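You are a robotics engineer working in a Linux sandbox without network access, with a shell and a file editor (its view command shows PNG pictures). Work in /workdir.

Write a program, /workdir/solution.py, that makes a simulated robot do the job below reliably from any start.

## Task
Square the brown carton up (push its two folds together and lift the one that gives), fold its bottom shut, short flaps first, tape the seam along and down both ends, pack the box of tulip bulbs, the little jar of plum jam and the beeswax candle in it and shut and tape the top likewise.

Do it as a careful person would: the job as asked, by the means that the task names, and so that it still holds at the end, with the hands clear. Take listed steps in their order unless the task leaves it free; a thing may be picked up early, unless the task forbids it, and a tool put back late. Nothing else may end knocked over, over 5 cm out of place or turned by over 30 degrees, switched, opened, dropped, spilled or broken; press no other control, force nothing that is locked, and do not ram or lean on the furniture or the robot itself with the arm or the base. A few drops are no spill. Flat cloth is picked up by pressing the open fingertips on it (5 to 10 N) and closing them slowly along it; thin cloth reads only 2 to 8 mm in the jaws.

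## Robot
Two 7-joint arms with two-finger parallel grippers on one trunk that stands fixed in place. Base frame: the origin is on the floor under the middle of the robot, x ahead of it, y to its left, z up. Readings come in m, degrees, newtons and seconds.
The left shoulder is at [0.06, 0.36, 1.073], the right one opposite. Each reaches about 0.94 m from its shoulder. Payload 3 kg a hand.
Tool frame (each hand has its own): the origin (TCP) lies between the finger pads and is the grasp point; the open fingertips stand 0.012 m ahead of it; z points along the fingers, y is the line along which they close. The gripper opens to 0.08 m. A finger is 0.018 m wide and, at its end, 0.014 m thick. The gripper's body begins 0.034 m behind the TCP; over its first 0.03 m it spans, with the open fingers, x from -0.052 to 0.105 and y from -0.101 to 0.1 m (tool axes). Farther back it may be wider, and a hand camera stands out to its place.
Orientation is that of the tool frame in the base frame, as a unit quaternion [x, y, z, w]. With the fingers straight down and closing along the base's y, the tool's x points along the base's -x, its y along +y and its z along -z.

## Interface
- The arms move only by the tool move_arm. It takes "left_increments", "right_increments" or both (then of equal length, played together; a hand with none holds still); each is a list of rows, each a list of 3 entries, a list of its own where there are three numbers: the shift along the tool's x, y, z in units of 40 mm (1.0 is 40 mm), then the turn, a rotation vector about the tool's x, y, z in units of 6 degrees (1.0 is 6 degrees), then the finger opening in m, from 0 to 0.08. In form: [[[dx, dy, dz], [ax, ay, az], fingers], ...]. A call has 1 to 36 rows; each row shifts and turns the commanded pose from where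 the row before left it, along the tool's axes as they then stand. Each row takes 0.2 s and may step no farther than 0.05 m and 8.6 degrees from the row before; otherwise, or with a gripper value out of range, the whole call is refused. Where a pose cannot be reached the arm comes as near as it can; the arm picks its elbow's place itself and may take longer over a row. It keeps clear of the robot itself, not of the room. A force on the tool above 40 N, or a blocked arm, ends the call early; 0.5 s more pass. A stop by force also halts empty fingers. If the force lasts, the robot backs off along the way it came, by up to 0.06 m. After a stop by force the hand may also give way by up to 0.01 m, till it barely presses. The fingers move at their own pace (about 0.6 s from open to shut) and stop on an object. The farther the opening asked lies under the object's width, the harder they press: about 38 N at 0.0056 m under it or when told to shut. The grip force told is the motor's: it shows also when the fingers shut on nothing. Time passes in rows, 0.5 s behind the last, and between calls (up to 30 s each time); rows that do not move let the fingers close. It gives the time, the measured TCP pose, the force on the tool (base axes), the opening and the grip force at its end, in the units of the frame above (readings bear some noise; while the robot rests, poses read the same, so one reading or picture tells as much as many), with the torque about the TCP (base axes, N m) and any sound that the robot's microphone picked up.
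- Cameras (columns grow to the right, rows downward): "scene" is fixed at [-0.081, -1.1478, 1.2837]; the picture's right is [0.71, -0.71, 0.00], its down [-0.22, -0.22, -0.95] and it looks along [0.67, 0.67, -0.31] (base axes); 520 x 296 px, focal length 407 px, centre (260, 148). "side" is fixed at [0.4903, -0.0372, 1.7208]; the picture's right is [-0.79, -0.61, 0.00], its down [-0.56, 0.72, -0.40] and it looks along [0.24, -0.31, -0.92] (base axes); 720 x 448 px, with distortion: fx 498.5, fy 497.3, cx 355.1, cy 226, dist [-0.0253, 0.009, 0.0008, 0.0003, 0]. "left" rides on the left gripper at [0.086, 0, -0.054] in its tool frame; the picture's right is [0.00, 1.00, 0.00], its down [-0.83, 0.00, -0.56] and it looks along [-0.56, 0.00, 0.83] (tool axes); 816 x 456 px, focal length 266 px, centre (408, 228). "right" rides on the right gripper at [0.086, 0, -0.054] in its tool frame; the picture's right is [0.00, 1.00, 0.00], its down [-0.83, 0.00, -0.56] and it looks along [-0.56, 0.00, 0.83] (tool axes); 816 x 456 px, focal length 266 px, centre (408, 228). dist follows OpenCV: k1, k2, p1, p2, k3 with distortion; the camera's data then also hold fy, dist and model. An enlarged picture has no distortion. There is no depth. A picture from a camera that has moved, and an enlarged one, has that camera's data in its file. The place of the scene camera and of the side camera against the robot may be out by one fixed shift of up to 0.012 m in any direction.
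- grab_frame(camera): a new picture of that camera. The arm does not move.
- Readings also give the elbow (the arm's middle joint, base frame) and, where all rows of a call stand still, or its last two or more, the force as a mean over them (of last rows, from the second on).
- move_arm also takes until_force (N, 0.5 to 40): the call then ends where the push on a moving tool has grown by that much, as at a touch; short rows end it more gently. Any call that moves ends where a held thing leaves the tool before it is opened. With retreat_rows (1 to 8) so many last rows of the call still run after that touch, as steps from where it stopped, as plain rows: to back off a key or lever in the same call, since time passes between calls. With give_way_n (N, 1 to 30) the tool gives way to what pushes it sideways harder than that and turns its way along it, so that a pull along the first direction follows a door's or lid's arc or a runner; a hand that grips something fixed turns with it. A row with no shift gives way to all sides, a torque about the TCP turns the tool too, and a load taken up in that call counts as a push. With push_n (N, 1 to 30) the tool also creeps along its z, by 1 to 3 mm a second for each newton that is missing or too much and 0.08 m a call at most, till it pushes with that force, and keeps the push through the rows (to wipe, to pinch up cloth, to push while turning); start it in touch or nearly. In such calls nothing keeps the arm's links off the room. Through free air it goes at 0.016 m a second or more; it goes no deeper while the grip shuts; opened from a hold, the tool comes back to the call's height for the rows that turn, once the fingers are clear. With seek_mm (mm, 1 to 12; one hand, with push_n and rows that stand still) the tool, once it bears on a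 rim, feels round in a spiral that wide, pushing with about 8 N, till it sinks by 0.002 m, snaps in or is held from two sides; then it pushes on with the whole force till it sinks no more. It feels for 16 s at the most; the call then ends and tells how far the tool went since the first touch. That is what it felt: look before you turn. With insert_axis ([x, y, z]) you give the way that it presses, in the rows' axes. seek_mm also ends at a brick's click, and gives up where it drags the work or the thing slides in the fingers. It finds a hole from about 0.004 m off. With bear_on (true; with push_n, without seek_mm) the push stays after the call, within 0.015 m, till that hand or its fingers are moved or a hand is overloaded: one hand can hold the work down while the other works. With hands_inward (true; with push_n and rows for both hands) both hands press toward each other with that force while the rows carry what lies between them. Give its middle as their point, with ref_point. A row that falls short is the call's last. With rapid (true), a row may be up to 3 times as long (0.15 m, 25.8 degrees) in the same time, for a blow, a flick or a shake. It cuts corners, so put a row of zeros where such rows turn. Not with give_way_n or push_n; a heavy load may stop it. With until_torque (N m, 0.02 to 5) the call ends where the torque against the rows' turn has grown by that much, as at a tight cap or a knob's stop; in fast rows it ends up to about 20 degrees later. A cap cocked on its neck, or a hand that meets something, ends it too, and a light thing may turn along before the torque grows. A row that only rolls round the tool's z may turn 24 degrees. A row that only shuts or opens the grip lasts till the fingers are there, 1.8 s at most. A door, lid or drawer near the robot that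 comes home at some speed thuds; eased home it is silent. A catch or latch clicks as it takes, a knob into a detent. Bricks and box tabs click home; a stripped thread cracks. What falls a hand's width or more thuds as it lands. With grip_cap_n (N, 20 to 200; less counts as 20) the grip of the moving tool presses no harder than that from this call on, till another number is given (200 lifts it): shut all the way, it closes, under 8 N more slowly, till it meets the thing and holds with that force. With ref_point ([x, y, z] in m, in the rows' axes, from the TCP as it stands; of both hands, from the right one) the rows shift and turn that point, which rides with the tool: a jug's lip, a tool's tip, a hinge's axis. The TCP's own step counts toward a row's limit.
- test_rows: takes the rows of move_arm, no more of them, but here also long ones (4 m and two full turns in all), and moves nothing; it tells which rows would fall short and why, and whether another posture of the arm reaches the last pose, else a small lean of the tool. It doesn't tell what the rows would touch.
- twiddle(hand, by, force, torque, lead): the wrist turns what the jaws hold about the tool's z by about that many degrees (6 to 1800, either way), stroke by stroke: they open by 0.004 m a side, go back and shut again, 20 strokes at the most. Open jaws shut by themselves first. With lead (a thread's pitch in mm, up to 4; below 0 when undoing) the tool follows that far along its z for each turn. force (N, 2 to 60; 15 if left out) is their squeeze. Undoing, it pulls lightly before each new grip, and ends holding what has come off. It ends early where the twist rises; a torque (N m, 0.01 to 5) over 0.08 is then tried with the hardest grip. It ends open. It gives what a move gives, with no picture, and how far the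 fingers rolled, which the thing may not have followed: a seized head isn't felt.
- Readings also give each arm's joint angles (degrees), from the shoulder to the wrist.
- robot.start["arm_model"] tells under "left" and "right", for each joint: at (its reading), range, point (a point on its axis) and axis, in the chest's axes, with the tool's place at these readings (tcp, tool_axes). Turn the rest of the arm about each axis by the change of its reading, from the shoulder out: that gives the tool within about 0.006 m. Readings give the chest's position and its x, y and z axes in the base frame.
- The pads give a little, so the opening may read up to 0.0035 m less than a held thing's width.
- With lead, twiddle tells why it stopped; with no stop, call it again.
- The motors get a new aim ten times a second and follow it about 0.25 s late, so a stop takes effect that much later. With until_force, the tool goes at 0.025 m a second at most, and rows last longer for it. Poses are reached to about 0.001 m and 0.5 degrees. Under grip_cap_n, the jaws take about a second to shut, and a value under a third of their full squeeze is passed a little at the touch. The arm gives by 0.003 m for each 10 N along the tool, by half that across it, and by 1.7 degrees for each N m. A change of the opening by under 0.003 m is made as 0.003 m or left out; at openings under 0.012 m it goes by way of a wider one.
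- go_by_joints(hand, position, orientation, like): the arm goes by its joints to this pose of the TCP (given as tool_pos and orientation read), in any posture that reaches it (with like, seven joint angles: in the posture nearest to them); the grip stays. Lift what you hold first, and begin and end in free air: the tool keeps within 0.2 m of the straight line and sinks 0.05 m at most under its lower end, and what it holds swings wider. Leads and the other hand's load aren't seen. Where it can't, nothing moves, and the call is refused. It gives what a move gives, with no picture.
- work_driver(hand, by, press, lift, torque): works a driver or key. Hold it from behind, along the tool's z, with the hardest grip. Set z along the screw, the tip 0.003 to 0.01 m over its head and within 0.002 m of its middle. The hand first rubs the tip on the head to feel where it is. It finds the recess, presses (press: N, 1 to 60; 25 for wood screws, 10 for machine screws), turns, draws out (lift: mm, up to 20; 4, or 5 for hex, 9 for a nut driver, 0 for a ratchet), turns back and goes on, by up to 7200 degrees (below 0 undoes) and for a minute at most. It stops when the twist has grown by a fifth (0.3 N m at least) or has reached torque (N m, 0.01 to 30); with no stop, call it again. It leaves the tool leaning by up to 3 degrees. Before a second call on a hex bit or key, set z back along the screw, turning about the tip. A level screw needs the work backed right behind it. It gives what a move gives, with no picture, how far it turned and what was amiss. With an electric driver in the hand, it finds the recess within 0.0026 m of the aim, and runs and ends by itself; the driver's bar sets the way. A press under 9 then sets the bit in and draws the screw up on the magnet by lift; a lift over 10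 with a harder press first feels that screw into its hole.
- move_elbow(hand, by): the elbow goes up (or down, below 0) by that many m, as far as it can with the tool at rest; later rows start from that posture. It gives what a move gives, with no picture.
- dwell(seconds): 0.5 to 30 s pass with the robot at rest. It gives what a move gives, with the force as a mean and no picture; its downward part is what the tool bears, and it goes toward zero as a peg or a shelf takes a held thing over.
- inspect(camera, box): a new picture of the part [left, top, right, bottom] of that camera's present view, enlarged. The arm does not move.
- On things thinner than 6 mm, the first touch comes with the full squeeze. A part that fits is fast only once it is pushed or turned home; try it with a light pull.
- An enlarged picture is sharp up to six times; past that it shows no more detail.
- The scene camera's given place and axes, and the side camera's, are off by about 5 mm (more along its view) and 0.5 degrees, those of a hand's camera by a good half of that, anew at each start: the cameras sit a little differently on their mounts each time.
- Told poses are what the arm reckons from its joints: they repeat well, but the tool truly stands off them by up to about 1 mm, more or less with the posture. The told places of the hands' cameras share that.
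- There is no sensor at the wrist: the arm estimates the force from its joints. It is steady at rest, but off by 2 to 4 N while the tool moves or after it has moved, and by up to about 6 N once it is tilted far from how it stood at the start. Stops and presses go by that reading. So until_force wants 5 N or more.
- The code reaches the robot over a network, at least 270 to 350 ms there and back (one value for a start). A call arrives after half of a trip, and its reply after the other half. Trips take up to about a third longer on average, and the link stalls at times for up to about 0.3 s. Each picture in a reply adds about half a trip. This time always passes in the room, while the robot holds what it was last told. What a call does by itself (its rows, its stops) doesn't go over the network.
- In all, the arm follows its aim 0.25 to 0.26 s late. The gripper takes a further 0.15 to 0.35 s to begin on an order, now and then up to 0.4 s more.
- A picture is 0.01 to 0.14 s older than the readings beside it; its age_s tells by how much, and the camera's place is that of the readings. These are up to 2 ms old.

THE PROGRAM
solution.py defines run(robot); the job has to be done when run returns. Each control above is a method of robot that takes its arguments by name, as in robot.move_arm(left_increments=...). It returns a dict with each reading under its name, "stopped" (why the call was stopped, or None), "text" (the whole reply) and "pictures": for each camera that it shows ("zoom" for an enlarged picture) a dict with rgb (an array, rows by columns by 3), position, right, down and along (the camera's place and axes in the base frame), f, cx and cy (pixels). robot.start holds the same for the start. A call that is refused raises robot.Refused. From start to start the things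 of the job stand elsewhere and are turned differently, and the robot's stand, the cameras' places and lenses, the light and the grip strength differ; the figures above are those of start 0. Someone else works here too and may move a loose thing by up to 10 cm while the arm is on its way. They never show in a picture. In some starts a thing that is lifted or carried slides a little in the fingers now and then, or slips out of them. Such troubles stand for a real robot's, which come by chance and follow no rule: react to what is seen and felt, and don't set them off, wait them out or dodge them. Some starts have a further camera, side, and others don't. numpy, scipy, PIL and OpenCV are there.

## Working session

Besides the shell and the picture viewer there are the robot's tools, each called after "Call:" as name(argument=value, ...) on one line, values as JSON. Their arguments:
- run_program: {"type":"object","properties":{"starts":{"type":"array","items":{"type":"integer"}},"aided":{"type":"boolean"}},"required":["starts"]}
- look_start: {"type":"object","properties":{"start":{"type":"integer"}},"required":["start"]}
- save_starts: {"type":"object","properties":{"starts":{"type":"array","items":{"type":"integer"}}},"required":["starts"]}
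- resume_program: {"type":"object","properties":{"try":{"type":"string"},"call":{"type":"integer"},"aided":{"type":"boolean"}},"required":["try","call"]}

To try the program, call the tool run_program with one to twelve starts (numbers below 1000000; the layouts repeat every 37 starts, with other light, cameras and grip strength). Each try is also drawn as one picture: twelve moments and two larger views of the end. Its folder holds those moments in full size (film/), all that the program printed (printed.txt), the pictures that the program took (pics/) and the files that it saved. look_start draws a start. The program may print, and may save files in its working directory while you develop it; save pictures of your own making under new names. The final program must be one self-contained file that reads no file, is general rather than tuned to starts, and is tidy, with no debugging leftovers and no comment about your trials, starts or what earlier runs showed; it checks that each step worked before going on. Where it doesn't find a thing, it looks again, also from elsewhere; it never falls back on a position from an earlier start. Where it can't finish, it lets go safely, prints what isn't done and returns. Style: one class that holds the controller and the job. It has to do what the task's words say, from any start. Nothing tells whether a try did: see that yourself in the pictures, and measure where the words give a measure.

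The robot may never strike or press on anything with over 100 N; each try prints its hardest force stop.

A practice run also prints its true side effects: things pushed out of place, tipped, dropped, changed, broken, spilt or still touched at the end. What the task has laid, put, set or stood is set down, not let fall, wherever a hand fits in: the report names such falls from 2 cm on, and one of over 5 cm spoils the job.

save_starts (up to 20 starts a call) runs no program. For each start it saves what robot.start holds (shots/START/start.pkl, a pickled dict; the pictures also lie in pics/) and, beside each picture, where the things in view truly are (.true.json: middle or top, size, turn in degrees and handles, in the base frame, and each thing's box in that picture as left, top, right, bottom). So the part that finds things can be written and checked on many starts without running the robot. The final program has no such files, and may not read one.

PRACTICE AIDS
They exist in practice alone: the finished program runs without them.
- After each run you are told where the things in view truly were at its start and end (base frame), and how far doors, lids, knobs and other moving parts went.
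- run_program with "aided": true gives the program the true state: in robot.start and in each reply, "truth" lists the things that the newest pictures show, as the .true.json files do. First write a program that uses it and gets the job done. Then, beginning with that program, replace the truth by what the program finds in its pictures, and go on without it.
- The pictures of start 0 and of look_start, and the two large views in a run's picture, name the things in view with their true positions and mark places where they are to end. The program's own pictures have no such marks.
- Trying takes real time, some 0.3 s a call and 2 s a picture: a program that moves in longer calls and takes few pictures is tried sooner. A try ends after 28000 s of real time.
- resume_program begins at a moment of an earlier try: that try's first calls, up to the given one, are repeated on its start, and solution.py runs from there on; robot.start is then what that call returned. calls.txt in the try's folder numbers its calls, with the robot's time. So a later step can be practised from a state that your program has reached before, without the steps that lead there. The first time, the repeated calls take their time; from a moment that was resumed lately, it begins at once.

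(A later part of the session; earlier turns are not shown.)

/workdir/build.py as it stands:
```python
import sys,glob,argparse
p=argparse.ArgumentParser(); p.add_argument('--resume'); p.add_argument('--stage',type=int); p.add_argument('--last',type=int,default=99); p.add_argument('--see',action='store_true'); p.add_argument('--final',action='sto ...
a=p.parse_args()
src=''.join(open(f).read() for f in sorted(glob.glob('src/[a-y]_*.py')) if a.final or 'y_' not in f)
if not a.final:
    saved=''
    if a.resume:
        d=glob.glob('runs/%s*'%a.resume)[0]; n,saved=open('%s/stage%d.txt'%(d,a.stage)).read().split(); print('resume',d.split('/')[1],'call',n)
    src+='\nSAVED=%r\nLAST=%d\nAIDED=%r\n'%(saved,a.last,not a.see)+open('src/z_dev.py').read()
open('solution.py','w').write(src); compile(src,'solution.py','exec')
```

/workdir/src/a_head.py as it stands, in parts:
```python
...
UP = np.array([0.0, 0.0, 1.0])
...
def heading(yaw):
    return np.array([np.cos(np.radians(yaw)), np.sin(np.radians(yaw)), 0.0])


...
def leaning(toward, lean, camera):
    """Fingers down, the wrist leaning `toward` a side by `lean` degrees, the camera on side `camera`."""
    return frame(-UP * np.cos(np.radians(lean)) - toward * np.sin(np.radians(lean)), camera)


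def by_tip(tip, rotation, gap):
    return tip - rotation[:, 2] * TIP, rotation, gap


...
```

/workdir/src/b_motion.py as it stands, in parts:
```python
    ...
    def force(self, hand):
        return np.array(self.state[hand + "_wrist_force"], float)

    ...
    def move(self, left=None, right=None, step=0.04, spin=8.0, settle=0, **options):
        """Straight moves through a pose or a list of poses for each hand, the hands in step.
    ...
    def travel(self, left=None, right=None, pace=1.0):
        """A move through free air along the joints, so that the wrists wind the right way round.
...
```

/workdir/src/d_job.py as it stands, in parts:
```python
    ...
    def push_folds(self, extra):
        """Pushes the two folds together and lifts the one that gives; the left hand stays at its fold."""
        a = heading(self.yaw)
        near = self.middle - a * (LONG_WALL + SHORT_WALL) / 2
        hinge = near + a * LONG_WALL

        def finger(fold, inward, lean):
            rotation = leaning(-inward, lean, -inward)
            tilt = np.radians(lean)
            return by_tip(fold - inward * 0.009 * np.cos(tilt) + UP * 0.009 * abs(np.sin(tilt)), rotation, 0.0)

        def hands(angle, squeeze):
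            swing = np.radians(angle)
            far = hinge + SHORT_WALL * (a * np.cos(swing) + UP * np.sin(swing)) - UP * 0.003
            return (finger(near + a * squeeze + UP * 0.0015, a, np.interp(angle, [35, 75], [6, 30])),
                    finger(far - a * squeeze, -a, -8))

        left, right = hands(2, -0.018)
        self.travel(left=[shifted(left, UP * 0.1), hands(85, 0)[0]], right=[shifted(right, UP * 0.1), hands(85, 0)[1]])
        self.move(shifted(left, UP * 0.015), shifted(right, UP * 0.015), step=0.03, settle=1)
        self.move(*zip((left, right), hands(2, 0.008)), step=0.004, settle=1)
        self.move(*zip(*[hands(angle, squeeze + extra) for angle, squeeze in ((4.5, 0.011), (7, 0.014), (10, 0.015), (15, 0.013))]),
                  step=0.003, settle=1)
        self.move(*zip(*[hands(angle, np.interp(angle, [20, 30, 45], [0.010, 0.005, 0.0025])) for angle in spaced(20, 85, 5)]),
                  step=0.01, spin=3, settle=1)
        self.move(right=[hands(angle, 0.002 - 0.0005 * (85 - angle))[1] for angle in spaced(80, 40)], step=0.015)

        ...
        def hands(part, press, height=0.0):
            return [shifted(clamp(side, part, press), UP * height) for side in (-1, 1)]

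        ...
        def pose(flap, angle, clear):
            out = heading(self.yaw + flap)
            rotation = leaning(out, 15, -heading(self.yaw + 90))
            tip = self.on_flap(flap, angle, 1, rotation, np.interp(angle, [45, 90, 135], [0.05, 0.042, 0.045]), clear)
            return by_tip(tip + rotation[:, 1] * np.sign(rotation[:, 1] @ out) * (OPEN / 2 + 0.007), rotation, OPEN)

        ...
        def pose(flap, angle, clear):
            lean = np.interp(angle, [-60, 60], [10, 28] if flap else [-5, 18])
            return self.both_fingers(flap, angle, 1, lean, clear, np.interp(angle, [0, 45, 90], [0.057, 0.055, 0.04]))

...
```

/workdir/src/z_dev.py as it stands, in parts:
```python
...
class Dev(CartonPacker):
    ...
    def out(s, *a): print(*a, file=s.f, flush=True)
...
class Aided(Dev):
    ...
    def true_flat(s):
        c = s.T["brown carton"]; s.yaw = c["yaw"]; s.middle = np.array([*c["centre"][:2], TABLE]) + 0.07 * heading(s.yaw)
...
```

```bash
cd /workdir && ./lg '049*' '1,/stage 2/d' 230
```

```text
04:27
runs/049_start26
#26 t54 lay_flat>travel |R p(709 -317 911) F(-3 -0 0) g79.8 >> (640 -315 772) y-2.0 t0 w2 b[0 ? 0 0]
#27 t56 lay_flat>slide |R p(708 -318 801) F(-2 -0 1) g79.8 >> (640 -315 772) y-2.0 t0 w2 b[0 ? 0 0]
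#28 t58 lay_flat>slide |R p(709 -318 796) F(-8 -1 20) g79.8 >> (640 -315 772) y-2.0 t0 w2 b[0 ? 0 0]
#29 t62 lay_flat>slide |R p(678 -193 796) F(0 -8 17) g79.8 >> (609 -198 772) y-1.0 t0 w2 b[0 ? 0 0]
#30 t64 lay_flat>slide |R p(674 -190 1010) F(-0 -1 2) g79.8 >> (607 -197 772) y-1.0 t0 w2 b[0 ? 0 0]
#31 t-1 find_flat>look
#32 t69 lay_flat>travel |L p(630 -98 913) F(0 0 1) g29.9 |R p(725 -300 911) F(-3 -2 1) g29.6 >> (607 -197 772) y-1.0 t0 w2 b[0 ? 0 0]
#33 t71 lay_flat>slide |L p(631 -96 801) F(1 -1 0) g29.9 |R p(724 -299 801) F(-3 -1 1) g29.6 >> (607 -197 772) y-1.0 t0 w2 b[0 ? 0 0]
#34 t72 lay_flat>slide |L p(631 -97 794) F(-3 3 13) g29.3 |R p(726 -299 794) F(-6 -1 16) g29.3 >> (608 -197 772) y-1.0 t0 w2 b[0 ? 0 1]
#35 t78 lay_flat>slide |L p(725 -89 794) F(-1 2 10) g29.3 |R p(633 -293 794) F(6 -4 12) g28.7 >> (633 -138 772) y-50.0 t0 w2 b[0 ? 0 1]
#36 t80 lay_flat>slide |L p(720 -87 983) F(1 -1 -1) g29.9 |R p(629 -292 1012) F(0 -2 1) g29.6 TXT left hand out of reach, approached as far as the arm can: row 6 (row 6: the arm is stretched; short by 0.029 m and 0.0 degrees) >> (
FAILED a pose was out of reach [31.2, 66.2, 10.7, 26.8, -9.9, 87.4, -78.8] [1.0, 7.9, 6.0, 117.7, -1.0, 54.6, -57.2]
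#37 t-1 _run_module_as_main>_run_code
runs/049_start3
#26 t58 lay_flat>travel |R p(757 -360 911) F(2 -2 -0) g79.7 >> (711 -308 772) y-47.0 t0 w2 b[0 ? 0 0]
#27 t59 lay_flat>slide |R p(758 -360 801) F(0 -1 0) g79.7 >> (711 -308 772) y-47.0 t0 w2 b[0 ? 0 0]
#28 t61 lay_flat>slide |R p(758 -360 795) F(-6 -0 17) g79.7 >> (712 -308 772) y-47.0 t0 w2 b[0 ? 0 0]
#29 t66 lay_flat>slide |R p(679 -193 795) F(2 -7 18) g79.4 >> (633 -143 772) y-47.0 t0 w2 b[0 ? 0 0]
#30 t68 lay_flat>slide |R p(675 -189 1011) F(0 -0 -1) g79.7 >> (631 -142 772) y-47.0 t0 w2 b[0 ? 0 0]
#31 t-1 find_flat>look
#32 t73 lay_flat>travel |L p(634 -82 911) F(2 1 1) g30.1 |R p(724 -305 911) F(0 -1 1) g29.8 >> (631 -142 772) y-47.0 t0 w2 b[0 ? 0 0]
#33 t74 lay_flat>slide |L p(635 -81 801) F(1 0 1) g30.1 |R p(725 -305 802) F(-0 0 0) g29.8 >> (631 -142 772) y-47.0 t0 w2 b[0 ? 0 0]
#34 t76 lay_flat>slide |L p(635 -82 792) F(-3 2 12) g29.8 |R p(725 -305 794) F(-5 -0 15) g30.1 >> (631 -142 772) y-47.0 t0 w2 b[0 ? 0 0]
#35 t80 lay_flat>slide |L p(721 -78 792) F(3 2 9) g30.1 |R p(637 -303 794) F(4 -6 14) g29.4 >> (678 -120 772) y-89.0 t0 w2 b[0 ? 0 0]
#36 t82 lay_flat>slide |L p(719 -78 1012) F(1 -0 0) g30.1 |R p(633 -301 1011) F(-0 -2 1) g29.8 >> (677 -119 772) y-90.0 t0 w2 b[0 ? 0 0]
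#37 t-1 find_flat>look
=== stage 3 open_tube call 37 real 95
#38 t86 push_folds>travel |L p(677 8 884) F(3 -0 1) g0.0 |R p(679 -384 885) F(0 -0 2) g0.0 >> (677 -119 772) y-90.0 t0 w2 b[0 -0 0 0]
#39 t88 open_tube>push_folds |L p(677 9 799) F(2 0 1) g0.0 |R p(678 -384 800) F(0 -1 1) g0.0 >> (677 -119 772) y-90.0 t0 w2 b[0 -0 0 0]
#40 t92 open_tube>push_folds |L p(680 -9 785) F(1 16 5) g0.0 |R p(679 -367 785) F(-0 -17 1) g0.0 >> (679 -118 772) y-91.0 t0 w2 b[0 -0 0 0]
#41 t94 open_tube>push_folds |L p(681 -10 785) F(1 0 3) g0.0 |R p(678 -364 805) F(1 -1 1) g0.3 STOP row 11 (right hand): the force on the tool passed its limit at 40 N (the readin >> (679 -119 772) y-91.0 t0 w2 b[0 -0 0 0]
FAILED stopped in row 11 (right hand): the force on the tool passed its limit at 40 N (the readings are from after the stop); the commanded pose is now the measured one [21.2, 52.2, 10.9, 84.2, -6.1, 42.1, -57.7] [2.3, 35.2, -1.5,
#42 t-1 _run_module_as_main>_run_code
```

```bash
cd /workdir && ls runs/014_start0 runs/015_start0; tail -45 runs/015_start0/solution.py; cat runs/015_start0/printed.txt | cut -c1-250 | head -40; cat runs/049_start3/calls.txt | tail -5 | cut -c1-600
```

```text
runs/014_start0:
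calls.txt
film
film.png
log.txt
printed.txt
solution.py

runs/015_start0:
calls.txt
film
film.png
log.txt
pics
printed.txt
solution.py
        return s.take(s.robot.grab_frame(camera=cam))["pictures"][cam]
    def zoom(s, cam, box):
        return s.take(s.robot.inspect(camera=cam, box=[int(b) for b in box]))["pictures"]["zoom"]
    def look(s, cam, pt, rad):
        c = s.cams.get(cam) if cam in ("scene", "side") else None
        if c is None: c = s.cams[cam] = s.pic(cam)
        d = A(pt) - c["position"]; z = d @ c["along"]; u = c["cx"] + c["f"] * (d @ c["right"]) / z; vv = c["cy"] + c["f"] * (d @ c["down"]) / z; rr = c["f"] * rad / z
        H, Wd = c["rgb"].shape[:2]
        return s.zoom(cam, [max(0, u - rr), max(0, vv - rr), min(Wd, u + rr), min(H, vv + rr)])

    def grip(s, h, g, cap=None):
        kw = {} if cap is None else {"grip_cap_n": cap}
        return s.move(**{h: (None, None, g)}, tag="grip", **kw)
    def shift(s, h, d, **kw):
        return s.move(**{h: (s.cmd[h][0] + A(d, float), None)}, **kw)
    def carry(s, h, p, yaw, q, yaw2, zg, tilt=0):
        R = rot("z", yaw) @ rot("y", -tilt) @ DOWN; Q = rot("z", yaw2) @ rot("y", -tilt) @ DOWN
        s.move(**{h: [(A([p[0], p[1], 0.92]), R, 0.08), (A([p[0], p[1], zg]), R)]}, tag="at")
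        s.grip(h, 0.0, 20)
        s.move(**{h: [(A([p[0], p[1], 0.90]), R), (A([q[0], q[1], 0.90]), Q), (A([q[0], q[1], zg + 0.001]), Q)]}, v=0.03, tag="carried")
        s.grip(h, 0.08); s.shift(h, [0, 0, 0.12])

Z = A([0, 0, 1.0])
def run(robot):
    b = Bot(robot); b.show=True
    c=b.T("brown carton"); yaw=np.radians(c["yaw"]); a=A([np.cos(yaw),np.sin(yaw),0]); C=A([*c["centre"][:2],0.77])
    def place(d,t,h,fold):
        t=np.radians(t); R=frame(d*np.sin(t)-Z*np.cos(t),-d)
        return fold-d*(0.012*np.sin(t)+0.009*np.cos(t))+Z*(0.012*np.cos(t)+0.009*abs(np.sin(t))+h),R
    # unknown commanded pose after resume: rebuild from the earlier plan
    pl,RL=place(a,6,0.001,A([0.683,-0.197,0.77])-0.1*a); pr,RR=place(-a,-8,0.002,A([0.683,-0.197,0.77])+0.24*a)
    b.cmd["left"]=(pl+a*0.017,RL); b.cmd["right"]=(pr-a*0.017+Z*0.018,RR)
    def pose(al):
        x=np.radians(al); pre=np.interp(al,[10,25,45],[0.014,0.006,0.002])
        L=place(a,np.interp(al,[35,75],[6,33]),0.001,C-0.1*a+a*pre)
        Rr=place(-a,-8,0.002,C+0.1*a+0.14*(a*np.cos(x)+Z*(np.sin(x)-np.sin(np.radians(2))))-a*pre)
        return L,Rr
    for als in ([13,16,20],[25,30,35,40],[45,50,55,60],[65,70,75,80],[85,90]):
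        P=[pose(x) for x in als]
        b.move(left=[p[0] for p in P],right=[p[1] for p in P],v=0.01,w=3,tag="arc%d"%als[-1],hold=2)
    b.look("scene",C+Z*0.07,0.2)
    b.move(right=[pose(x)[1] for x in (85,80,75,70)],v=0.01,tag="back70")
    b.shift("right",a*0.06,v=0.01,tag="release")
    b.shift("right",a*0.06+Z*0.1,v=0.01,tag="release")
    for i in range(2): b.take(robot.dwell(seconds=4)); b.log("dwell",[])
38 86.0 s move_arm
39 88.4 s move_arm
40 91.7 s move_arm
41 94.5 s move_arm
42 94.9 s grab_frame
```

```bash
cd /workdir && tail -22 runs/014_start0/solution.py; cat runs/014_start0/log.txt | cut -c1-250 | head -30; cat runs/015_start0/log.txt | cut -c1-250 | head -12; ls runs/049_start3/film; cat runs/049_start3/printed.txt
```

```text
        s.move(**{h: [(A([p[0], p[1], 0.90]), R), (A([q[0], q[1], 0.90]), Q), (A([q[0], q[1], zg + 0.001]), Q)]}, v=0.03, tag="carried")
        s.grip(h, 0.08); s.shift(h, [0, 0, 0.12])

Z = A([0, 0, 1.0])
def run(robot):
    b = Bot(robot); b.show=True
    def geo():
        c=b.T("brown carton"); yaw=np.radians(c["yaw"]); return A([np.cos(yaw),np.sin(yaw),0]), A([*c["centre"][:2],0.77])
    for tl,hl,tr,hr,side in [(6,0.001,-8,0.002,"right"),(0,0.001,0,0.002,"left"),(10,0.001,18,0.002,"right"),(-8,0.001,8,0.002,"left")]:
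        a,C=geo(); b.out("== trial",tl,hl,tr,hr,side)
        def place(d,t,h,fold):
            t=np.radians(t); R=frame(d*np.sin(t)-Z*np.cos(t),-d)
            return fold-d*(0.012*np.sin(t)+0.009*np.cos(t))+Z*(0.012*np.cos(t)+0.009*abs(np.sin(t))+h),R
        pl,RL=place(a,tl,hl,C-0.1*a); pr,RR=place(-a,tr,hr,C+0.24*a)
        b.move(left=[(pl-a*0.012+Z*0.04,RL,0.0),(pl-a*0.012+Z*0.015,RL)],right=[(pr+a*0.012+Z*0.04,RR,0.0),(pr+a*0.012+Z*0.015,RR)],tag="at",hold=2)
        b.move(left=[(pl-a*0.012,RL),(pl+a*0.008,RL)],right=[(pr+a*0.012,RR),(pr-a*0.008,RR)],v=0.004,tag="dn")
        ok=False
        for i in range(3):
            r=b.move(left=(b.cmd["left"][0]+a*0.003+Z*0.006*(side=="left"),None),right=(b.cmd["right"][0]-a*0.003+Z*0.006*(side=="right"),None),v=0.002,tag="in")
            if r["stopped"] or abs(b.force("right")@a)>33: break
        if (b.T("brown carton left wall") or b.T("brown carton right wall"))["now"]>6: break
        b.move(left=[(pl+a*0.008,RL),(pl-a*0.015+Z*0.002,RL),(pl-a*0.015+Z*0.04,RL)],right=[(pr-a*0.008,RR),(pr+a*0.015+Z*0.002,RR),(pr+a*0.015+Z*0.04,RR)],v=0.008,tag="off")
== trial 6 0.001 -8 0.002 right
#1 t52 at |L p(702 -77 799) e(-0 -1 -0) F(-0.4 0.0 -0.2) T(0.2 0.1 -0.1) g4.2 |R p(643 -452 800) e(1 1 -0) F(-0.1 -1.3 -0.4) T(0.1 0.1 0.1) g4.2 >> ton(683 -197 772) y-99.0 t0 wall 2 b[LRFB 0 -0 0 0] t[LRFB 0 ? 0 0]
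#2 t55 dn |L p(702 -88 783) e(4 8 -1)/0.7 F(1.5 14.7 0.2) T(0.2 -0.0 -0.1) g0.0 |R p(644 -440 785) e(-1 -7 -0) F(-2.4 -14.9 0.7) T(-0.1 0.1 0.2) g0.0 >> ton(684 -196 772) y-99.0 t0 wall 2 b[LRFB 0 -0 0 0] t[LRFB 0 ? 0 0]
#3 t56 in |L p(703 -88 783) e(4 11 -1)/0.9 F(1.9 19.4 1.4) T(0.3 -0.0 -0.2) g0.0 |R p(645 -440 791) e(-1 -10 -0)/0.7 F(-3.1 -20.8 -0.5) T(-0.1 0.1 0.2) g0.0 >> ton(684 -196 773) y-99.0 t1 wall 2 b[LRFB 0 -0 0 0] t[LRFB 0 ? 0 0]
#4 t58 in |L p(704 -89 783) e(6 13 -1)/1.0 F(3.8 23.6 1.8) T(0.3 -0.1 -0.2) g0.0 |R p(645 -440 797) e(-1 -12 0)/0.7 F(-3.5 -24.6 0.7) T(-0.1 0.2 0.2) g0.0 >> ton(685 -196 772) y-99.0 t0 wall 7 b[LRFB 0 -0 0 0] t[LRFB 0 ? 0 0]
#5 t60 in |L p(704 -89 783) e(6 16 -1)/1.2 F(3.4 28.4 2.4) T(0.4 -0.1 -0.2) g0.0 |R p(645 -439 805) e(-2 -15 1)/0.9 F(-3.9 -28.5 1.5) T(-0.1 0.2 0.2) g0.0 >> ton(685 -197 772) y-99.0 t0 wall 10 b[LRFB 0 -0 0 0] t[LRFB 0 ? 0 0]
#1 t62 arc20 |L p(704 -88 783) e(4 9 -1)/0.7 F(0.1 15.6 0.8) T(0.2 -0.2 -0.1) g0.0 |R p(648 -432 830) e(-1 -8 2)/0.6 F(-1.3 -16.3 1.2) T(-0.1 0.2 0.1) g0.0 >> ton(686 -196 772) y-99.0 t0 wall 21 b[LRFB 0 -0 0 0] t[LRFB 0 ? 0 0]
#2 t64 arc40 |L p(703 -87 783) e(1 4 -1) F(1.1 5.0 -0.8) T(0.3 0.1 -0.1) g0.0 |R p(652 -409 872) e(-0 -3 2) F(-1.3 -7.3 2.4) T(0.0 0.0 0.2) g0.0 >> ton(685 -196 772) y-99.0 t0 wall 41 b[LRFB 0 -0 0 0] t[LRFB 0 ? 0 0]
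#3 t67 arc60 |L p(703 -86 785) e(1 2 -1) F(0.6 3.2 -0.6) T(0.1 0.1 -0.1) g0.0 |R p(658 -372 903) e(0 -2 1) F(-0.8 -5.2 1.0) T(0.1 0.0 0.2) g0.0 >> ton(684 -197 775) y-99.0 t2 wall 64 b[LRFB 0 -0 0 0] t[LRFB 0 ? 0 0]
#4 t70 arc80 |L p(702 -86 786) e(-0 0 -0) F(-0.2 0.9 -0.5) T(0.2 0.1 0.0) g0.0 |R p(665 -325 919) e(0 -0 1) F(-0.3 -3.9 -0.3) T(0.1 0.1 0.2) g0.0 >> ton(684 -199 777) y-99.0 t3 wall 86 b[LRFB 0 -0 0 0] t[LRFB 0 ? 0 0]
#5 t72 arc90 |L p(703 -85 786) e(0 1 -0) F(0.2 1.6 -0.6) T(0.0 0.1 0.0) g0.0 |R p(669 -302 921) e(1 -1 1) F(-0.8 -4.6 0.7) T(-0.1 0.0 0.2) g0.0 >> ton(681 -217 778) y-99.0 t3 wall 104 b[LRFB 0 -0 0 0] t[LRFB 0 ? 0 0]
#8 t75 back70 |R p(662 -348 913) e(1 0 1) F(0.8 0.6 0.0) T(-0.2 0.2 0.2) g0.0 >> ton(683 -200 772) y-99.0 t0 wall 74 b[LRFB 0 -0 0 0] t[LRFB 0 -0 0 0]
#9 t77 release |R p(652 -408 912) e(0 0 0) F(0.8 1.1 -0.1) T(-0.2 0.1 0.1) g0.0 >> ton(683 -200 772) y-99.0 t0 wall 49 b[LRFB 0 -0 0 0] t[LRFB 0 -0 0 0]
#10 t80 release |R p(643 -467 1013) e(0 -0 1) F(-0.2 -0.5 -1.8) T(-0.0 0.1 0.1) g0.0 >> ton(683 -200 772) y-99.0 t0 wall 49 b[LRFB 0 -0 0 0] t[LRFB 0 -0 0 0]
#11 t85 dwell >> ton(683 -200 772) y-99.0 t0 wall 49 b[LRFB 0 -0 0 0] t[LRFB 0 -0 0 0]
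#12 t90 dwell >> ton(683 -200 772) y-99.0 t0 wall 49 b[LRFB 0 -0 0 0] t[LRFB 0 -0 0 0]
00_0s.png
01_6s.png
02_23s.png
03_29s.png
04_40s.png
05_49s.png
06_61s.png
07_66s.png
08_80s.png
09_86s.png
10_95s.png
11_95s.png
```

```bash
cd /workdir && cp src/d_job.py tmp/d_job_0.py && python3 - <<'E'
p='src/d_job.py'; s=open(p).read()
s=s.replace("""        self.move(*zip(*[hands(angle, squeeze + extra) for angle, squeeze in ((4.5, 0.011), (7, 0.014), (10, 0.015), (15, 0.013))]),
                  step=0.003, settle=1)
""","""        for angle, squeeze in ((3.2, 0.0095), (4.5, 0.011), (5.7, 0.0125), (7, 0.014), (8.5, 0.0145), (10, 0.015), (12, 0.014), (15, 0.013)):
            self.move(*hands(angle, squeeze), step=0.003, settle=1)
            self.robot.inspect(camera="right", box=[308, 250, 508, 456])
""")
open(p,'w').write(s)
E
python3 build.py --resume 049_start3 --stage 3 --last 4
```

```text
resume 049_start3 call 37
```

Call:
resume_program(try="049_start3", call=37, aided=true)

```text
start 3: the program ran to its end; ended at 121 s after 24 calls; force stops 0; side effects: none; picture: runs/050_start3/film.png
truly, at the start (base frame, m): brown carton middle [0.711, -0.308, 0.772], turned -47.0 degrees; box of tulip bulbs middle [0.587, 0.0, 0.791], turned -97.0 degrees; brown carton inside top [0.681, -0.337, 0.843], turned -47.0 degrees; little jar of plum jam middle [0.675, -0.534, 0.804], turned -92.0 degrees; beeswax candle middle [0.702, -0.065, 0.797], turned -111.0 degrees; brown carton left bottom flap middle [0.632, -0.341, 0.778], turned to 0.0 degrees (shut 90.0, open 0.0); brown carton front bottom flap middle [0.65, -0.366, 0.772], turned to 0.0 degrees (shut 90.0, open 0.0); brown carton left top flap middle [0.749, -0.231, 0.778], turned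 to 0.0 degrees (shut 90.0, open 0.0); brown carton left wall middle [0.69, -0.286, 0.778], turned to 2.0 degrees (shut 90.0, open 0.0); brown carton front top flap middle [0.772, -0.25, 0.772], turned to 0.0 degrees (shut 90.0, open 0.0); brown carton back bottom flap middle [0.747, -0.467, 0.781], turned to 0.0 degrees (shut 90.0, open 0.0); teal tape gun middle [0.731, -0.666, 0.799], turned 6.0 degrees; brown carton back wall middle [0.807, -0.41, 0.781], turned to 178.0 degrees (shut 90.0, open 0.0); checked napkin middle [0.969, 0.066, 0.807], its own corners [[1.05, -0.029, 0.783], [0.895, 0.105, 0.775], [1.008, 0.147, 0.775], [1.03, 0.123, 0.775]], 23% lying open
truly, at the end (base frame, m): brown carton middle [0.676, -0.122, 0.772], turned -90.0 degrees; box of tulip bulbs middle [0.58, -0.54, 0.791], turned 135.0 degrees; brown carton inside top [0.634, -0.122, 0.843], turned -90.0 degrees; little jar of plum jam middle [0.675, -0.534, 0.804], turned -92.0 degrees; beeswax candle middle [0.73, -0.561, 0.797], turned 114.0 degrees; brown carton left wall middle [0.676, -0.073, 0.822], turned to 41.8 degrees (shut 90.0, open 0.0); brown carton left top flap middle [0.756, -0.074, 0.822], turned to 0.4 degrees (shut 90.0, open 0.0); brown carton left bottom flap middle [0.596, -0.073, 0.822], turned to 0.0 degrees (shut 90.0, open 0.0); brown carton front top flap middle [0.76, -0.123, 0.772], turned to 0.0 degrees (shut 90.0, open 0.0); brown carton front bottom flap middle [0.592, -0.122, 0.772], turned to 0.0 degrees (shut 90.0, open 0.0); brown carton back wall middle [0.676, -0.227, 0.869], turned to 138.2 degrees (shut 90.0, open 0.0); brown carton right wall middle [0.676, -0.276, 0.819], turned to 41.8 degrees (shut 90.0, open 0.0); brown carton back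 top flap middle [0.76, -0.227, 0.869], turned to 0.0 degrees (shut 90.0, open 0.0); brown carton back bottom flap middle [0.592, -0.226, 0.869], turned to 0.5 degrees (shut 90.0, open 0.0); brown carton right top flap middle [0.756, -0.276, 0.819], turned to -0.0 degrees (shut 90.0, open 0.0); brown carton right bottom flap middle [0.596, -0.275, 0.819], turned to -0.1 degrees (shut 90.0, open 0.0)
truly, parts that move: brown carton left bottom flap turns from 90 (shut) to 0 (open) degrees: 0 at the start, 0 to 0 on the way, 0 at the end; brown carton front bottom flap turns from 90 (shut) to 0 (open) degrees: 0 at the start, 0 to 0 on the way, 0 at the end; brown carton left top flap turns from 90 (shut) to 0 (open) degrees: 0 at the start, 0 to 0.4 on the way, 0.4 at the end; brown carton left wall turns from 90 (shut) to 0 (open) degrees: 2 at the start, 2 to 98.8 on the way, 41.8 at the end; brown carton front top flap turns from 90 (shut) to 0 (open) degrees: 0 at the start, 0 to 0 on the way, 0 at the end; brown carton back bottom flap turns from 90 (shut) to 0 (open) degrees: 0 at the start, 0 to 0.5 on the way, 0.5 at the end; brown carton back wall turns from 90 (shut) to 0 (open) degrees: 178 at the start, 81.2 to 178 on the way, 138.2 at the end; brown carton back top flap turns from 90 (shut) to 0 (open) degrees: 0 at the start, 0 to 0 on the way, 0 at the end
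```

```bash
cd /workdir && ./lg - '/t-1/d' 230
```

```text
04:31
runs/050_start3
=== stage 3 open_tube call 37 real 0
#38 t85 push_folds>travel |L p(677 9 884) F(2 -0 0) g0.0 |R p(679 -384 885) F(0 -0 2) g0.0 >> (677 -119 772) y-90.0 t0 w2 b[0 -0 0 0]
#39 t87 open_tube>push_folds |L p(677 9 799) F(2 -0 0) g0.0 |R p(679 -384 800) F(-0 0 0) g0.0 >> (677 -119 772) y-90.0 t0 w2 b[0 -0 0 0]
#40 t90 open_tube>push_folds |L p(679 -8 783) F(2 15 1) g0.0 |R p(678 -366 785) F(0 -18 2) g0.0 >> (678 -118 772) y-91.0 t0 w2 b[0 -0 0 0]
#41 t92 open_tube>push_folds |L p(680 -8 783) F(2 19 1) g0.0 |R p(679 -366 788) F(0 -20 0) g0.0 >> (678 -118 772) y-91.0 t0 w2 b[0 -0 0 0]
#43 t94 open_tube>push_folds |L p(680 -8 783) F(3 21 1) g0.0 |R p(678 -366 791) F(1 -23 1) g0.0 >> (678 -118 773) y-91.0 t1 w2 b[0 -0 0 0]
#45 t95 open_tube>push_folds |L p(680 -8 783) F(2 23 2) g0.0 |R p(679 -366 794) F(0 -25 3) g0.0 >> (679 -118 772) y-91.0 t0 w6 b[0 -0 0 0]
#47 t97 open_tube>push_folds |L p(680 -9 783) F(2 27 3) g0.0 |R p(678 -365 798) F(1 -29 3) g0.0 >> (679 -118 772) y-91.0 t0 w7 b[0 -0 0 0]
#49 t99 open_tube>push_folds |L p(681 -9 783) F(2 27 2) g0.0 |R p(679 -365 802) F(-0 -29 3) g0.0 >> (679 -118 772) y-91.0 t0 w9 b[0 -0 0 0]
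#51 t101 open_tube>push_folds |L p(681 -8 783) F(2 27 3) g0.0 |R p(679 -364 806) F(0 -29 4) g0.0 >> (679 -118 772) y-91.0 t0 w10 b[0 -0 0 0]
#53 t103 open_tube>push_folds |L p(681 -8 783) F(3 25 2) g0.0 |R p(679 -363 810) F(-0 -28 3) g0.0 >> (679 -118 772) y-91.0 t0 w12 b[0 -0 0 0]
#55 t105 open_tube>push_folds |L p(681 -8 783) F(3 25 2) g0.0 |R p(679 -361 818) F(-1 -26 4) g0.0 >> (679 -118 772) y-91.0 t0 w16 b[0 -0 0 0]
#57 t112 open_tube>push_folds |L p(678 -7 786) F(3 3 -1) g0.0 |R p(679 -236 920) F(-0 -4 2) g0.0 >> (677 -141 777) y-90.0 t2 w99 b[0 -0 0 0]
#58 t115 open_tube>push_folds |R p(679 -354 870) F(-1 0 1) g0.0 >> (676 -122 772) y-90.0 t0 w42 b[0 -0 0 0]
#59 t117 open_tube>rise |R p(678 -354 970) F(1 1 -1) g0.0 >> (676 -122 772) y-90.0 t0 w42 b[0 -0 0 0]
#60 t120 open_tube>travel |R p(679 -374 985) F(0 -2 -1) g24.0 >> (676 -122 772) y-90.0 t0 w42 b[0 -0 0 0]
=== end 61
```

```bash
cd /workdir && cp tmp/d_job_0.py src/d_job.py && cat > src/y_exp.py <<'E'

    def open_tube(s):
        def finger(fold, inward, lean):
            rotation = leaning(-inward, lean, -inward); tilt = np.radians(lean)
            return by_tip(fold - inward * 0.009 * np.cos(tilt) + UP * 0.009 * abs(np.sin(tilt)), rotation, 0.0)
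        first = True
        for ll, lh, rl, rh, lift in [(6,1,-8,2,10),(6,2.5,-8,2,10),(0,1,0,2,10),(6,1,0,2,10),(6,1,8,5,10),(6,1,15,3,10),(-8,1,-8,2,10),(-8,1,8,5,10),(12,0.5,8,5,10),(6,1,-8,2,20),(6,1,8,5,20),(0,1,0,2,20),(6,1,-8,2,10)]:
            s.true_flat(); a = heading(s.yaw); near = s.middle - a * 0.17; far = s.middle + a * 0.17
            hands = lambda sq, z=0, up=0: (finger(near + a * sq + UP * (lh / 1000 + up), a, ll), finger(far - a * sq + UP * (rh / 1000 + z + up), -a, rl))
            if first: s.travel(*hands(-0.018, 0, 0.1)); first = False
            s.move(*hands(-0.018, 0, 0.015), step=0.03, settle=1)
            s.move(*zip(hands(-0.018), hands(0.006)), step=0.004, settle=1)
            s.move(*hands(0.006, lift / 1000), step=0.003, settle=1)
            o = "RES %s:" % ((ll, lh, rl, rh, lift),)
            for sq in np.arange(0.006, 0.02, 0.002):
                if sq > 0.0061: s.move(*hands(sq, lift / 1000), step=0.003, settle=1)
                F = (s.force("right") - s.force("left")) @ a / 2; w = (s.now.get("brown carton left wall") or s.now["brown carton right wall"])["now"]
                o += " %.0fN/%.1f/t%s" % (F, w, s.now.get("brown carton", {}).get("tilt"))
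                if F > 31 or w > 4.5: break
            s.out(o, "Lz %.1f Fz %.0f %.0f" % (1000 * s.pose("left")[0][2], s.force("left")[2], s.force("right")[2]))
            s.move(*zip(hands(0.004, lift / 1000), hands(0.004), hands(-0.018), hands(-0.018, 0, 0.015)), step=0.006)
E
python3 build.py --resume 049_start3 --stage 3 --last 4
```

```text
resume 049_start3 call 37
```

Call:
resume_program(try="049_start3", call=37, aided=true)

```text
start 3: the program ran to its end; ended at 109 s after 9 calls; force stops 0; side effects: none; picture: runs/051_start3/film.png
truly, at the start (base frame, m): brown carton middle [0.711, -0.308, 0.772], turned -47.0 degrees; box of tulip bulbs middle [0.587, 0.0, 0.791], turned -97.0 degrees; brown carton inside top [0.681, -0.337, 0.843], turned -47.0 degrees; little jar of plum jam middle [0.675, -0.534, 0.804], turned -92.0 degrees; beeswax candle middle [0.702, -0.065, 0.797], turned -111.0 degrees; brown carton left bottom flap middle [0.632, -0.341, 0.778], turned to 0.0 degrees (shut 90.0, open 0.0); brown carton front bottom flap middle [0.65, -0.366, 0.772], turned to 0.0 degrees (shut 90.0, open 0.0); brown carton left top flap middle [0.749, -0.231, 0.778], turned to 0.0 degrees (shut 90.0, open 0.0); brown carton left wall middle [0.69, -0.286, 0.778], turned to 2.0 degrees (shut 90.0, open 0.0); brown carton front top flap middle [0.772, -0.25, 0.772], turned to 0.0 degrees (shut 90.0, open 0.0); brown carton back bottom flap middle [0.747, -0.467, 0.781], turned to 0.0 degrees (shut 90.0, open 0.0); teal tape gun middle [0.731, -0.666, 0.799], turned 6.0 degrees; brown carton back wall middle [0.807, -0.41, 0.781], turned to 178.0 degrees (shut 90.0, open 0.0); checked napkin middle [0.969, 0.066, 0.807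], its own corners [[1.05, -0.029, 0.783], [0.895, 0.105, 0.775], [1.008, 0.147, 0.775], [1.03, 0.123, 0.775]], 23% lying open
truly, at the end (base frame, m): brown carton middle [0.676, -0.123, 0.772], turned -90.0 degrees; box of tulip bulbs middle [0.58, -0.54, 0.791], turned 135.0 degrees; brown carton inside top [0.634, -0.123, 0.843], turned -90.0 degrees; little jar of plum jam middle [0.675, -0.534, 0.804], turned -92.0 degrees; beeswax candle middle [0.73, -0.561, 0.797], turned 114.0 degrees; brown carton left wall middle [0.676, -0.073, 0.822], turned to 42.3 degrees (shut 90.0, open 0.0); brown carton left top flap middle [0.756, -0.073, 0.822], turned to 0.4 degrees (shut 90.0, open 0.0); brown carton left bottom flap middle [0.596, -0.073, 0.822], turned to 0.0 degrees (shut 90.0, open 0.0); brown carton front top flap middle [0.76, -0.123, 0.772], turned to 0.0 degrees (shut 90.0, open 0.0); brown carton front bottom flap middle [0.592, -0.123, 0.772], turned to 0.0 degrees (shut 90.0, open 0.0); brown carton back wall middle [0.676, -0.226, 0.87], turned to 137.7 degrees (shut 90.0, open 0.0); brown carton right wall middle [0.676, -0.276, 0.819], turned to 42.3 degrees (shut 90.0, open 0.0); brown carton back top flap middle [0.76, -0.226, 0.87], turned to 0.0 degrees (shut 90.0, open 0.0); brown carton back bottom flap middle [0.592, -0.226, 0.869], turned to 0.5 degrees (shut 90.0, open 0.0); brown carton right top flap middle [0.756, -0.276, 0.819], turned to -0.0 degrees (shut 90.0, open 0.0); brown carton right bottom flap middle [0.596, -0.276, 0.819], turned to -0.1 degrees (shut 90.0, open 0.0)
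truly, parts that move: brown carton left bottom flap turns from 90 (shut) to 0 (open) degrees: 0 at the start, 0 to 0 on the way, 0 at the end; brown carton front bottom flap turns from 90 (shut) to 0 (open) degrees: 0 at the start, 0 to 0 on the way, 0 at the end; brown carton left top flap turns from 90 (shut) to 0 (open) degrees: 0 at the start, 0 to 0.4 on the way, 0.4 at the end; brown carton left wall turns from 90 (shut) to 0 (open) degrees: 2 at the start, 2 to 99.1 on the way, 42.3 at the end; brown carton front top flap turns from 90 (shut) to 0 (open) degrees: 0 at the start, 0 to 0 on the way, 0 at the end; brown carton back bottom flap turns from 90 (shut) to 0 (open) degrees: 0 at the start, 0 to 0.5 on the way, 0.5 at the end; brown carton back wall turns from 90 (shut) to 0 (open) degrees: 178 at the start, 80.9 to 178 on the way, 137.7 at the end; brown carton right bottom flap turns from 90 (shut) to 0 (open) degrees: -0.1 at the start, -0.1 to -0.1 on the way, -0.1 at the end
```

```bash
cd /workdir && ./lg - '/^#/d' 230
```

```text
04:33
runs/051_start3
=== stage 3 open_tube call 37 real 0
=== end 46
```

```bash
cd /workdir && sed -i "s/if a.final or 'y_' not in f/if not (a.final and 'y_' in f)/" build.py && python3 build.py --resume 049_start3 --stage 3 --last 4
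```

```text
resume 049_start3 call 37
```

Call:
resume_program(try="049_start3", call=37, aided=true)

```text
start 3: the program ran to its end; ended at 267 s after 100 calls; force stops 0; side effects: none; picture: runs/052_start3/film.png
truly, at the start (base frame, m): brown carton middle [0.711, -0.308, 0.772], turned -47.0 degrees; box of tulip bulbs middle [0.587, 0.0, 0.791], turned -97.0 degrees; brown carton inside top [0.681, -0.337, 0.843], turned -47.0 degrees; little jar of plum jam middle [0.675, -0.534, 0.804], turned -92.0 degrees; beeswax candle middle [0.702, -0.065, 0.797], turned -111.0 degrees; brown carton left bottom flap middle [0.632, -0.341, 0.778], turned to 0.0 degrees (shut 90.0, open 0.0); brown carton front bottom flap middle [0.65, -0.366, 0.772], turned to 0.0 degrees (shut 90.0, open 0.0); brown carton left top flap middle [0.749, -0.231, 0.778], turned to 0.0 degrees (shut 90.0, open 0.0); brown carton left wall middle [0.69, -0.286, 0.778], turned to 2.0 degrees (shut 90.0, open 0.0); brown carton front top flap middle [0.772, -0.25, 0.772], turned to 0.0 degrees (shut 90.0, open 0.0); brown carton back bottom flap middle [0.747, -0.467, 0.781], turned to 0.0 degrees (shut 90.0, open 0.0); teal tape gun middle [0.731, -0.666, 0.799], turned 6.0 degrees; brown carton back wall middle [0.807, -0.41, 0.781], turned to 178.0 degrees (shut 90.0, open 0.0); checked napkin middle [0.969, 0.066, 0.807], its own corners [[1.05, -0.029, 0.783], [0.895, 0.105, 0.775], [1.008, 0.147, 0.775], [1.03, 0.123, 0.775]], 23% lying open
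truly, at the end (base frame, m): brown carton middle [0.677, -0.008, 0.772], turned -90.0 degrees; box of tulip bulbs middle [0.58, -0.54, 0.791], turned 135.0 degrees; brown carton inside top [0.634, -0.009, 0.843], turned -90.0 degrees; little jar of plum jam middle [0.675, -0.534, 0.804], turned -92.0 degrees; beeswax candle middle [0.73, -0.561, 0.797], turned 114.0 degrees; brown carton left wall middle [0.676, 0.022, 0.778], turned to 2.0 degrees (shut 90.0, open 0.0); brown carton left top flap middle [0.756, 0.022, 0.778], turned to 0.2 degrees (shut 90.0, open 0.0); brown carton left bottom flap middle [0.596, 0.021, 0.778], turned to -0.0 degrees (shut 90.0, open 0.0); brown carton front top flap middle [0.76, -0.008, 0.772], turned to 0.0 degrees (shut 90.0, open 0.0); brown carton front bottom flap middle [0.593, -0.009, 0.772], turned to 0.0 degrees (shut 90.0, open 0.0); brown carton right wall middle [0.678, -0.178, 0.774], turned to 2.0 degrees (shut 90.0, open 0.0); brown carton right top flap middle [0.758, -0.178, 0.774], turned to -0.1 degrees (shut 90.0, open 0.0); brown carton right bottom flap middle [0.598, -0.179, 0.774], turned to -0.1 degrees (shut 90.0, open 0.0); brown carton back wall middle [0.678, -0.148, 0.781], turned to 178.0 degrees (shut 90.0, open 0.0); brown carton back top flap middle [0.761, -0.148, 0.78], turned to 0.1 degrees (shut 90.0, open 0.0); brown carton back bottom flap middle [0.594, -0.149, 0.78], turned to 0.5 degrees (shut 90.0, open 0.0)
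truly, parts that move: brown carton left bottom flap turns from 90 (shut) to 0 (open) degrees: 0 at the start, 0 to 0 on the way, -0 at the end; brown carton front bottom flap turns from 90 (shut) to 0 (open) degrees: 0 at the start, 0 to 0.1 on the way, 0 at the end; brown carton left top flap turns from 90 (shut) to 0 (open) degrees: 0 at the start, 0 to 0.4 on the way, 0.2 at the end; brown carton left wall turns from 90 (shut) to 0 (open) degrees: 2 at the start, 2 to 10.6 on the way, 2 at the end; brown carton front top flap turns from 90 (shut) to 0 (open) degrees: 0 at the start, 0 to 0 on the way, 0 at the end; brown carton back bottom flap turns from 90 (shut) to 0 (open) degrees: 0 at the start, 0 to 0.5 on the way, 0.5 at the end; brown carton back wall turns from 90 (shut) to 0 (open) degrees: 178 at the start, 169.4 to 178 on the way, 178 at the end; brown carton right bottom flap turns from 90 (shut) to 0 (open) degrees: -0.1 at the start, -0.1 to -0 on the way, -0.1 at the end
```

```bash
cd /workdir && ./lg - '/^#/d' 230
```

```text
04:38
runs/052_start3
=== stage 3 open_tube call 37 real 0
RES (6, 1, -8, 2, 10): 14N/2.0/t2 17N/2.0/t2 21N/2.0/t2 25N/6.2/t0 Lz 783.3 Fz 2 1
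RES (6, 2.5, -8, 2, 10): 11N/2.0/t2 14N/2.0/t2 18N/2.1/t2 23N/2.1/t2 26N/2.1/t2 30N/2.1/t2 33N/6.3/t0 Lz 785.4 Fz 4 2
RES (0, 1, 0, 2, 10): 13N/2.0/t1 15N/2.0/t1 19N/2.0/t1 23N/2.0/t1 27N/5.0/t0 Lz 782.6 Fz 3 1
RES (6, 1, 0, 2, 10): 13N/2.0/t1 16N/2.0/t1 19N/4.2/t0 23N/4.4/t0 26N/4.4/t0 30N/4.4/t0 34N/4.3/t0 Lz 785.1 Fz 5 1
RES (6, 1, 8, 5, 10): 11N/2.1/t2 15N/5.9/t0 Lz 785.1 Fz 2 0
RES (6, 1, 15, 3, 10): 13N/2.1/t2 15N/6.4/t0 Lz 785.1 Fz 0 1
RES (-8, 1, -8, 2, 10): 13N/2.0/t2 17N/2.0/t2 20N/2.0/t2 24N/2.1/t2 28N/2.1/t2 31N/2.1/t2 35N/2.1/t2 Lz 785.7 Fz 5 3
RES (-8, 1, 8, 5, 10): 15N/6.2/t0 Lz 786.9 Fz 3 -0
RES (12, 0.5, 8, 5, 10): 6N/2.0/t2 8N/2.0/t2 10N/2.1/t2 11N/2.1/t2 13N/2.1/t2 12N/2.1/t2 12N/2.0/t2 Lz 791.9 Fz 9 -0
RES (6, 1, -8, 2, 20): 14N/2.1/t3 18N/2.1/t3 21N/2.1/t3 25N/2.1/t3 28N/10.6/t0 Lz 785.2 Fz 2 2
RES (6, 1, 8, 5, 20): 12N/10.4/t0 Lz 785.9 Fz -0 1
RES (0, 1, 0, 2, 20): 14N/2.0/t3 18N/2.0/t3 21N/2.0/t3 24N/2.1/t3 27N/8.9/t0 Lz 786.3 Fz 5 2
RES (6, 1, -8, 2, 10): 4N/2.0/t2 5N/2.0/t2 8N/2.0/t2 8N/2.0/t2 8N/2.0/t2 7N/2.0/t2 10N/2.0/t2 Lz 791.4 Fz 8 1
=== end 137
```

```bash
cd /workdir && ./lg - '' 200 | grep -B11 -E 'RES \((12|6, 1, -8, 2, 10\): 4N)' | sed 's/go>open_tube//;s/b\[.*//' | cut -c1-170; ./lg - '' 200 | grep -B1 RES | grep -o '>> ([^)]*)' | tr '\n' ' '
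```

```text
RES (-8, 1, 8, 5, 10): 15N/6.2/t0 Lz 786.9 Fz 3 -0
#97 t193 _run_code>open_tube |L p(677 15 802) F(3 -1 1) g0.0 |R p(679 -376 804) F(-0 -2 0) g0.0 >> (678 -109 772) y-90.0 t0 w2 
#98 t194 _run_code>open_tube |L p(678 20 802) F(3 1 -0) g0.0 |R p(680 -376 804) F(-1 -2 -0) g0.0 >> (678 -109 772) y-90.0 t0 w2 
#99 t197 _run_code>open_tube |L p(678 -1 789) F(0 5 3) g0.0 |R p(679 -354 790) F(1 -8 -1) g0.0 >> (679 -104 772) y-89.0 t0 w2 
#100 t199 _run_code>open_tube |L p(679 -1 789) F(1 5 3) g0.0 |R p(680 -354 799) F(1 -7 -1) g0.0 >> (679 -103 774) y-90.0 t2 w2 
#101 t200 _run_code>open_tube |L p(679 -3 789) F(1 7 3) g0.0 |R p(680 -354 799) F(1 -9 -0) g0.0 >> (679 -103 775) y-90.0 t2 w2 
#102 t202 _run_code>open_tube |L p(680 -5 790) F(1 8 4) g0.0 |R p(680 -354 799) F(1 -12 0) g0.0 >> (679 -103 775) y-90.0 t2 w2 
#103 t203 _run_code>open_tube |L p(680 -6 791) F(1 9 5) g0.0 |R p(680 -352 800) F(2 -13 0) g0.0 >> (679 -102 775) y-90.0 t2 w2 
#104 t204 _run_code>open_tube |L p(680 -8 791) F(1 11 7) g0.0 |R p(679 -351 800) F(2 -15 0) g0.0 >> (679 -101 775) y-90.0 t2 w2 
#105 t205 _run_code>open_tube |L p(680 -10 792) F(1 9 8) g0.0 |R p(680 -348 800) F(1 -14 0) g0.0 >> (679 -98 775) y-90.0 t2 w2 
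#106 t206 _run_code>open_tube |L p(680 -12 792) F(0 10 9) g0.0 |R p(680 -346 799) F(0 -14 -0) g0.0 >> (679 -96 775) y-90.0 t2 w2 
RES (12, 0.5, 8, 5, 10): 6N/2.0/t2 8N/2.0/t2 10N/2.1/t2 11N/2.1/t2 13N/2.1/t2 12N/2.1/t2 12N/2.0/t2 Lz 791.9 Fz 9 -0
--
RES (0, 1, 0, 2, 20): 14N/2.0/t3 18N/2.0/t3 21N/2.0/t3 24N/2.1/t3 27N/8.9/t0 Lz 786.3 Fz 5 2
#127 t250 _run_code>open_tube |L p(677 67 801) F(0 -0 0) g0.0 |R p(679 -324 800) F(1 -0 -0) g0.0 >> (678 -58 772) y-90.0 t0 w2 
#128 t251 _run_code>open_tube |L p(678 70 802) F(3 -1 1) g0.0 |R p(680 -320 801) F(2 -1 1) g0.0 >> (678 -58 772) y-90.0 t0 w2 
#129 t254 _run_code>open_tube |L p(679 47 790) F(0 3 4) g0.0 |R p(680 -298 787) F(-0 -5 2) g0.0 >> (678 -50 772) y-90.0 t0 w2 
#130 t256 _run_code>open_tube |L p(679 48 790) F(0 4 4) g0.0 |R p(680 -298 796) F(-0 -3 -1) g0.0 >> (678 -49 775) y-90.0 t2 w2 
#131 t257 _run_code>open_tube |L p(679 46 790) F(1 5 4) g0.0 |R p(680 -297 796) F(-0 -6 0) g0.0 >> (678 -49 775) y-90.0 t2 w2 
#132 t259 _run_code>open_tube |L p(679 45 790) F(1 7 6) g0.0 |R p(680 -296 796) F(0 -9 0) g0.0 >> (678 -48 775) y-90.0 t2 w2 
#133 t260 _run_code>open_tube |L p(680 42 791) F(1 7 7) g0.0 |R p(680 -295 796) F(1 -10 0) g0.0 >> (678 -47 775) y-90.0 t2 w2 
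#134 t261 _run_code>open_tube |L p(680 41 791) F(2 7 6) g0.0 |R p(680 -292 796) F(0 -8 1) g0.0 >> (678 -44 775) y-90.0 t2 w2 
#135 t262 _run_code>open_tube |L p(679 38 791) F(2 6 6) g0.0 |R p(681 -290 796) F(1 -8 1) g0.0 >> (678 -42 775) y-90.0 t2 w2 
#136 t264 _run_code>open_tube |L p(680 37 791) F(2 9 8) g0.0 |R p(680 -290 796) F(1 -10 1) g0.0 >> (678 -41 774) y-90.0 t2 w2 
RES (6, 1, -8, 2, 10): 4N/2.0/t2 5N/2.0/t2 8N/2.0/t2 8N/2.0/t2 8N/2.0/t2 7N/2.0/t2 10N/2.0/t2 Lz 791.4 Fz 8 1
>> (678 -118 772) >> (681 -117 772) >> (678 -115 772) >> (682 -115 772) >> (680 -114 772) >> (680 -113 772) >> (681 -111 775) >> (679 -109 772) >> (679 -96 775) >> (680 -63 772) >> (679 -61 772) >> (680 -58 772) >> (678 -41 774) 
```

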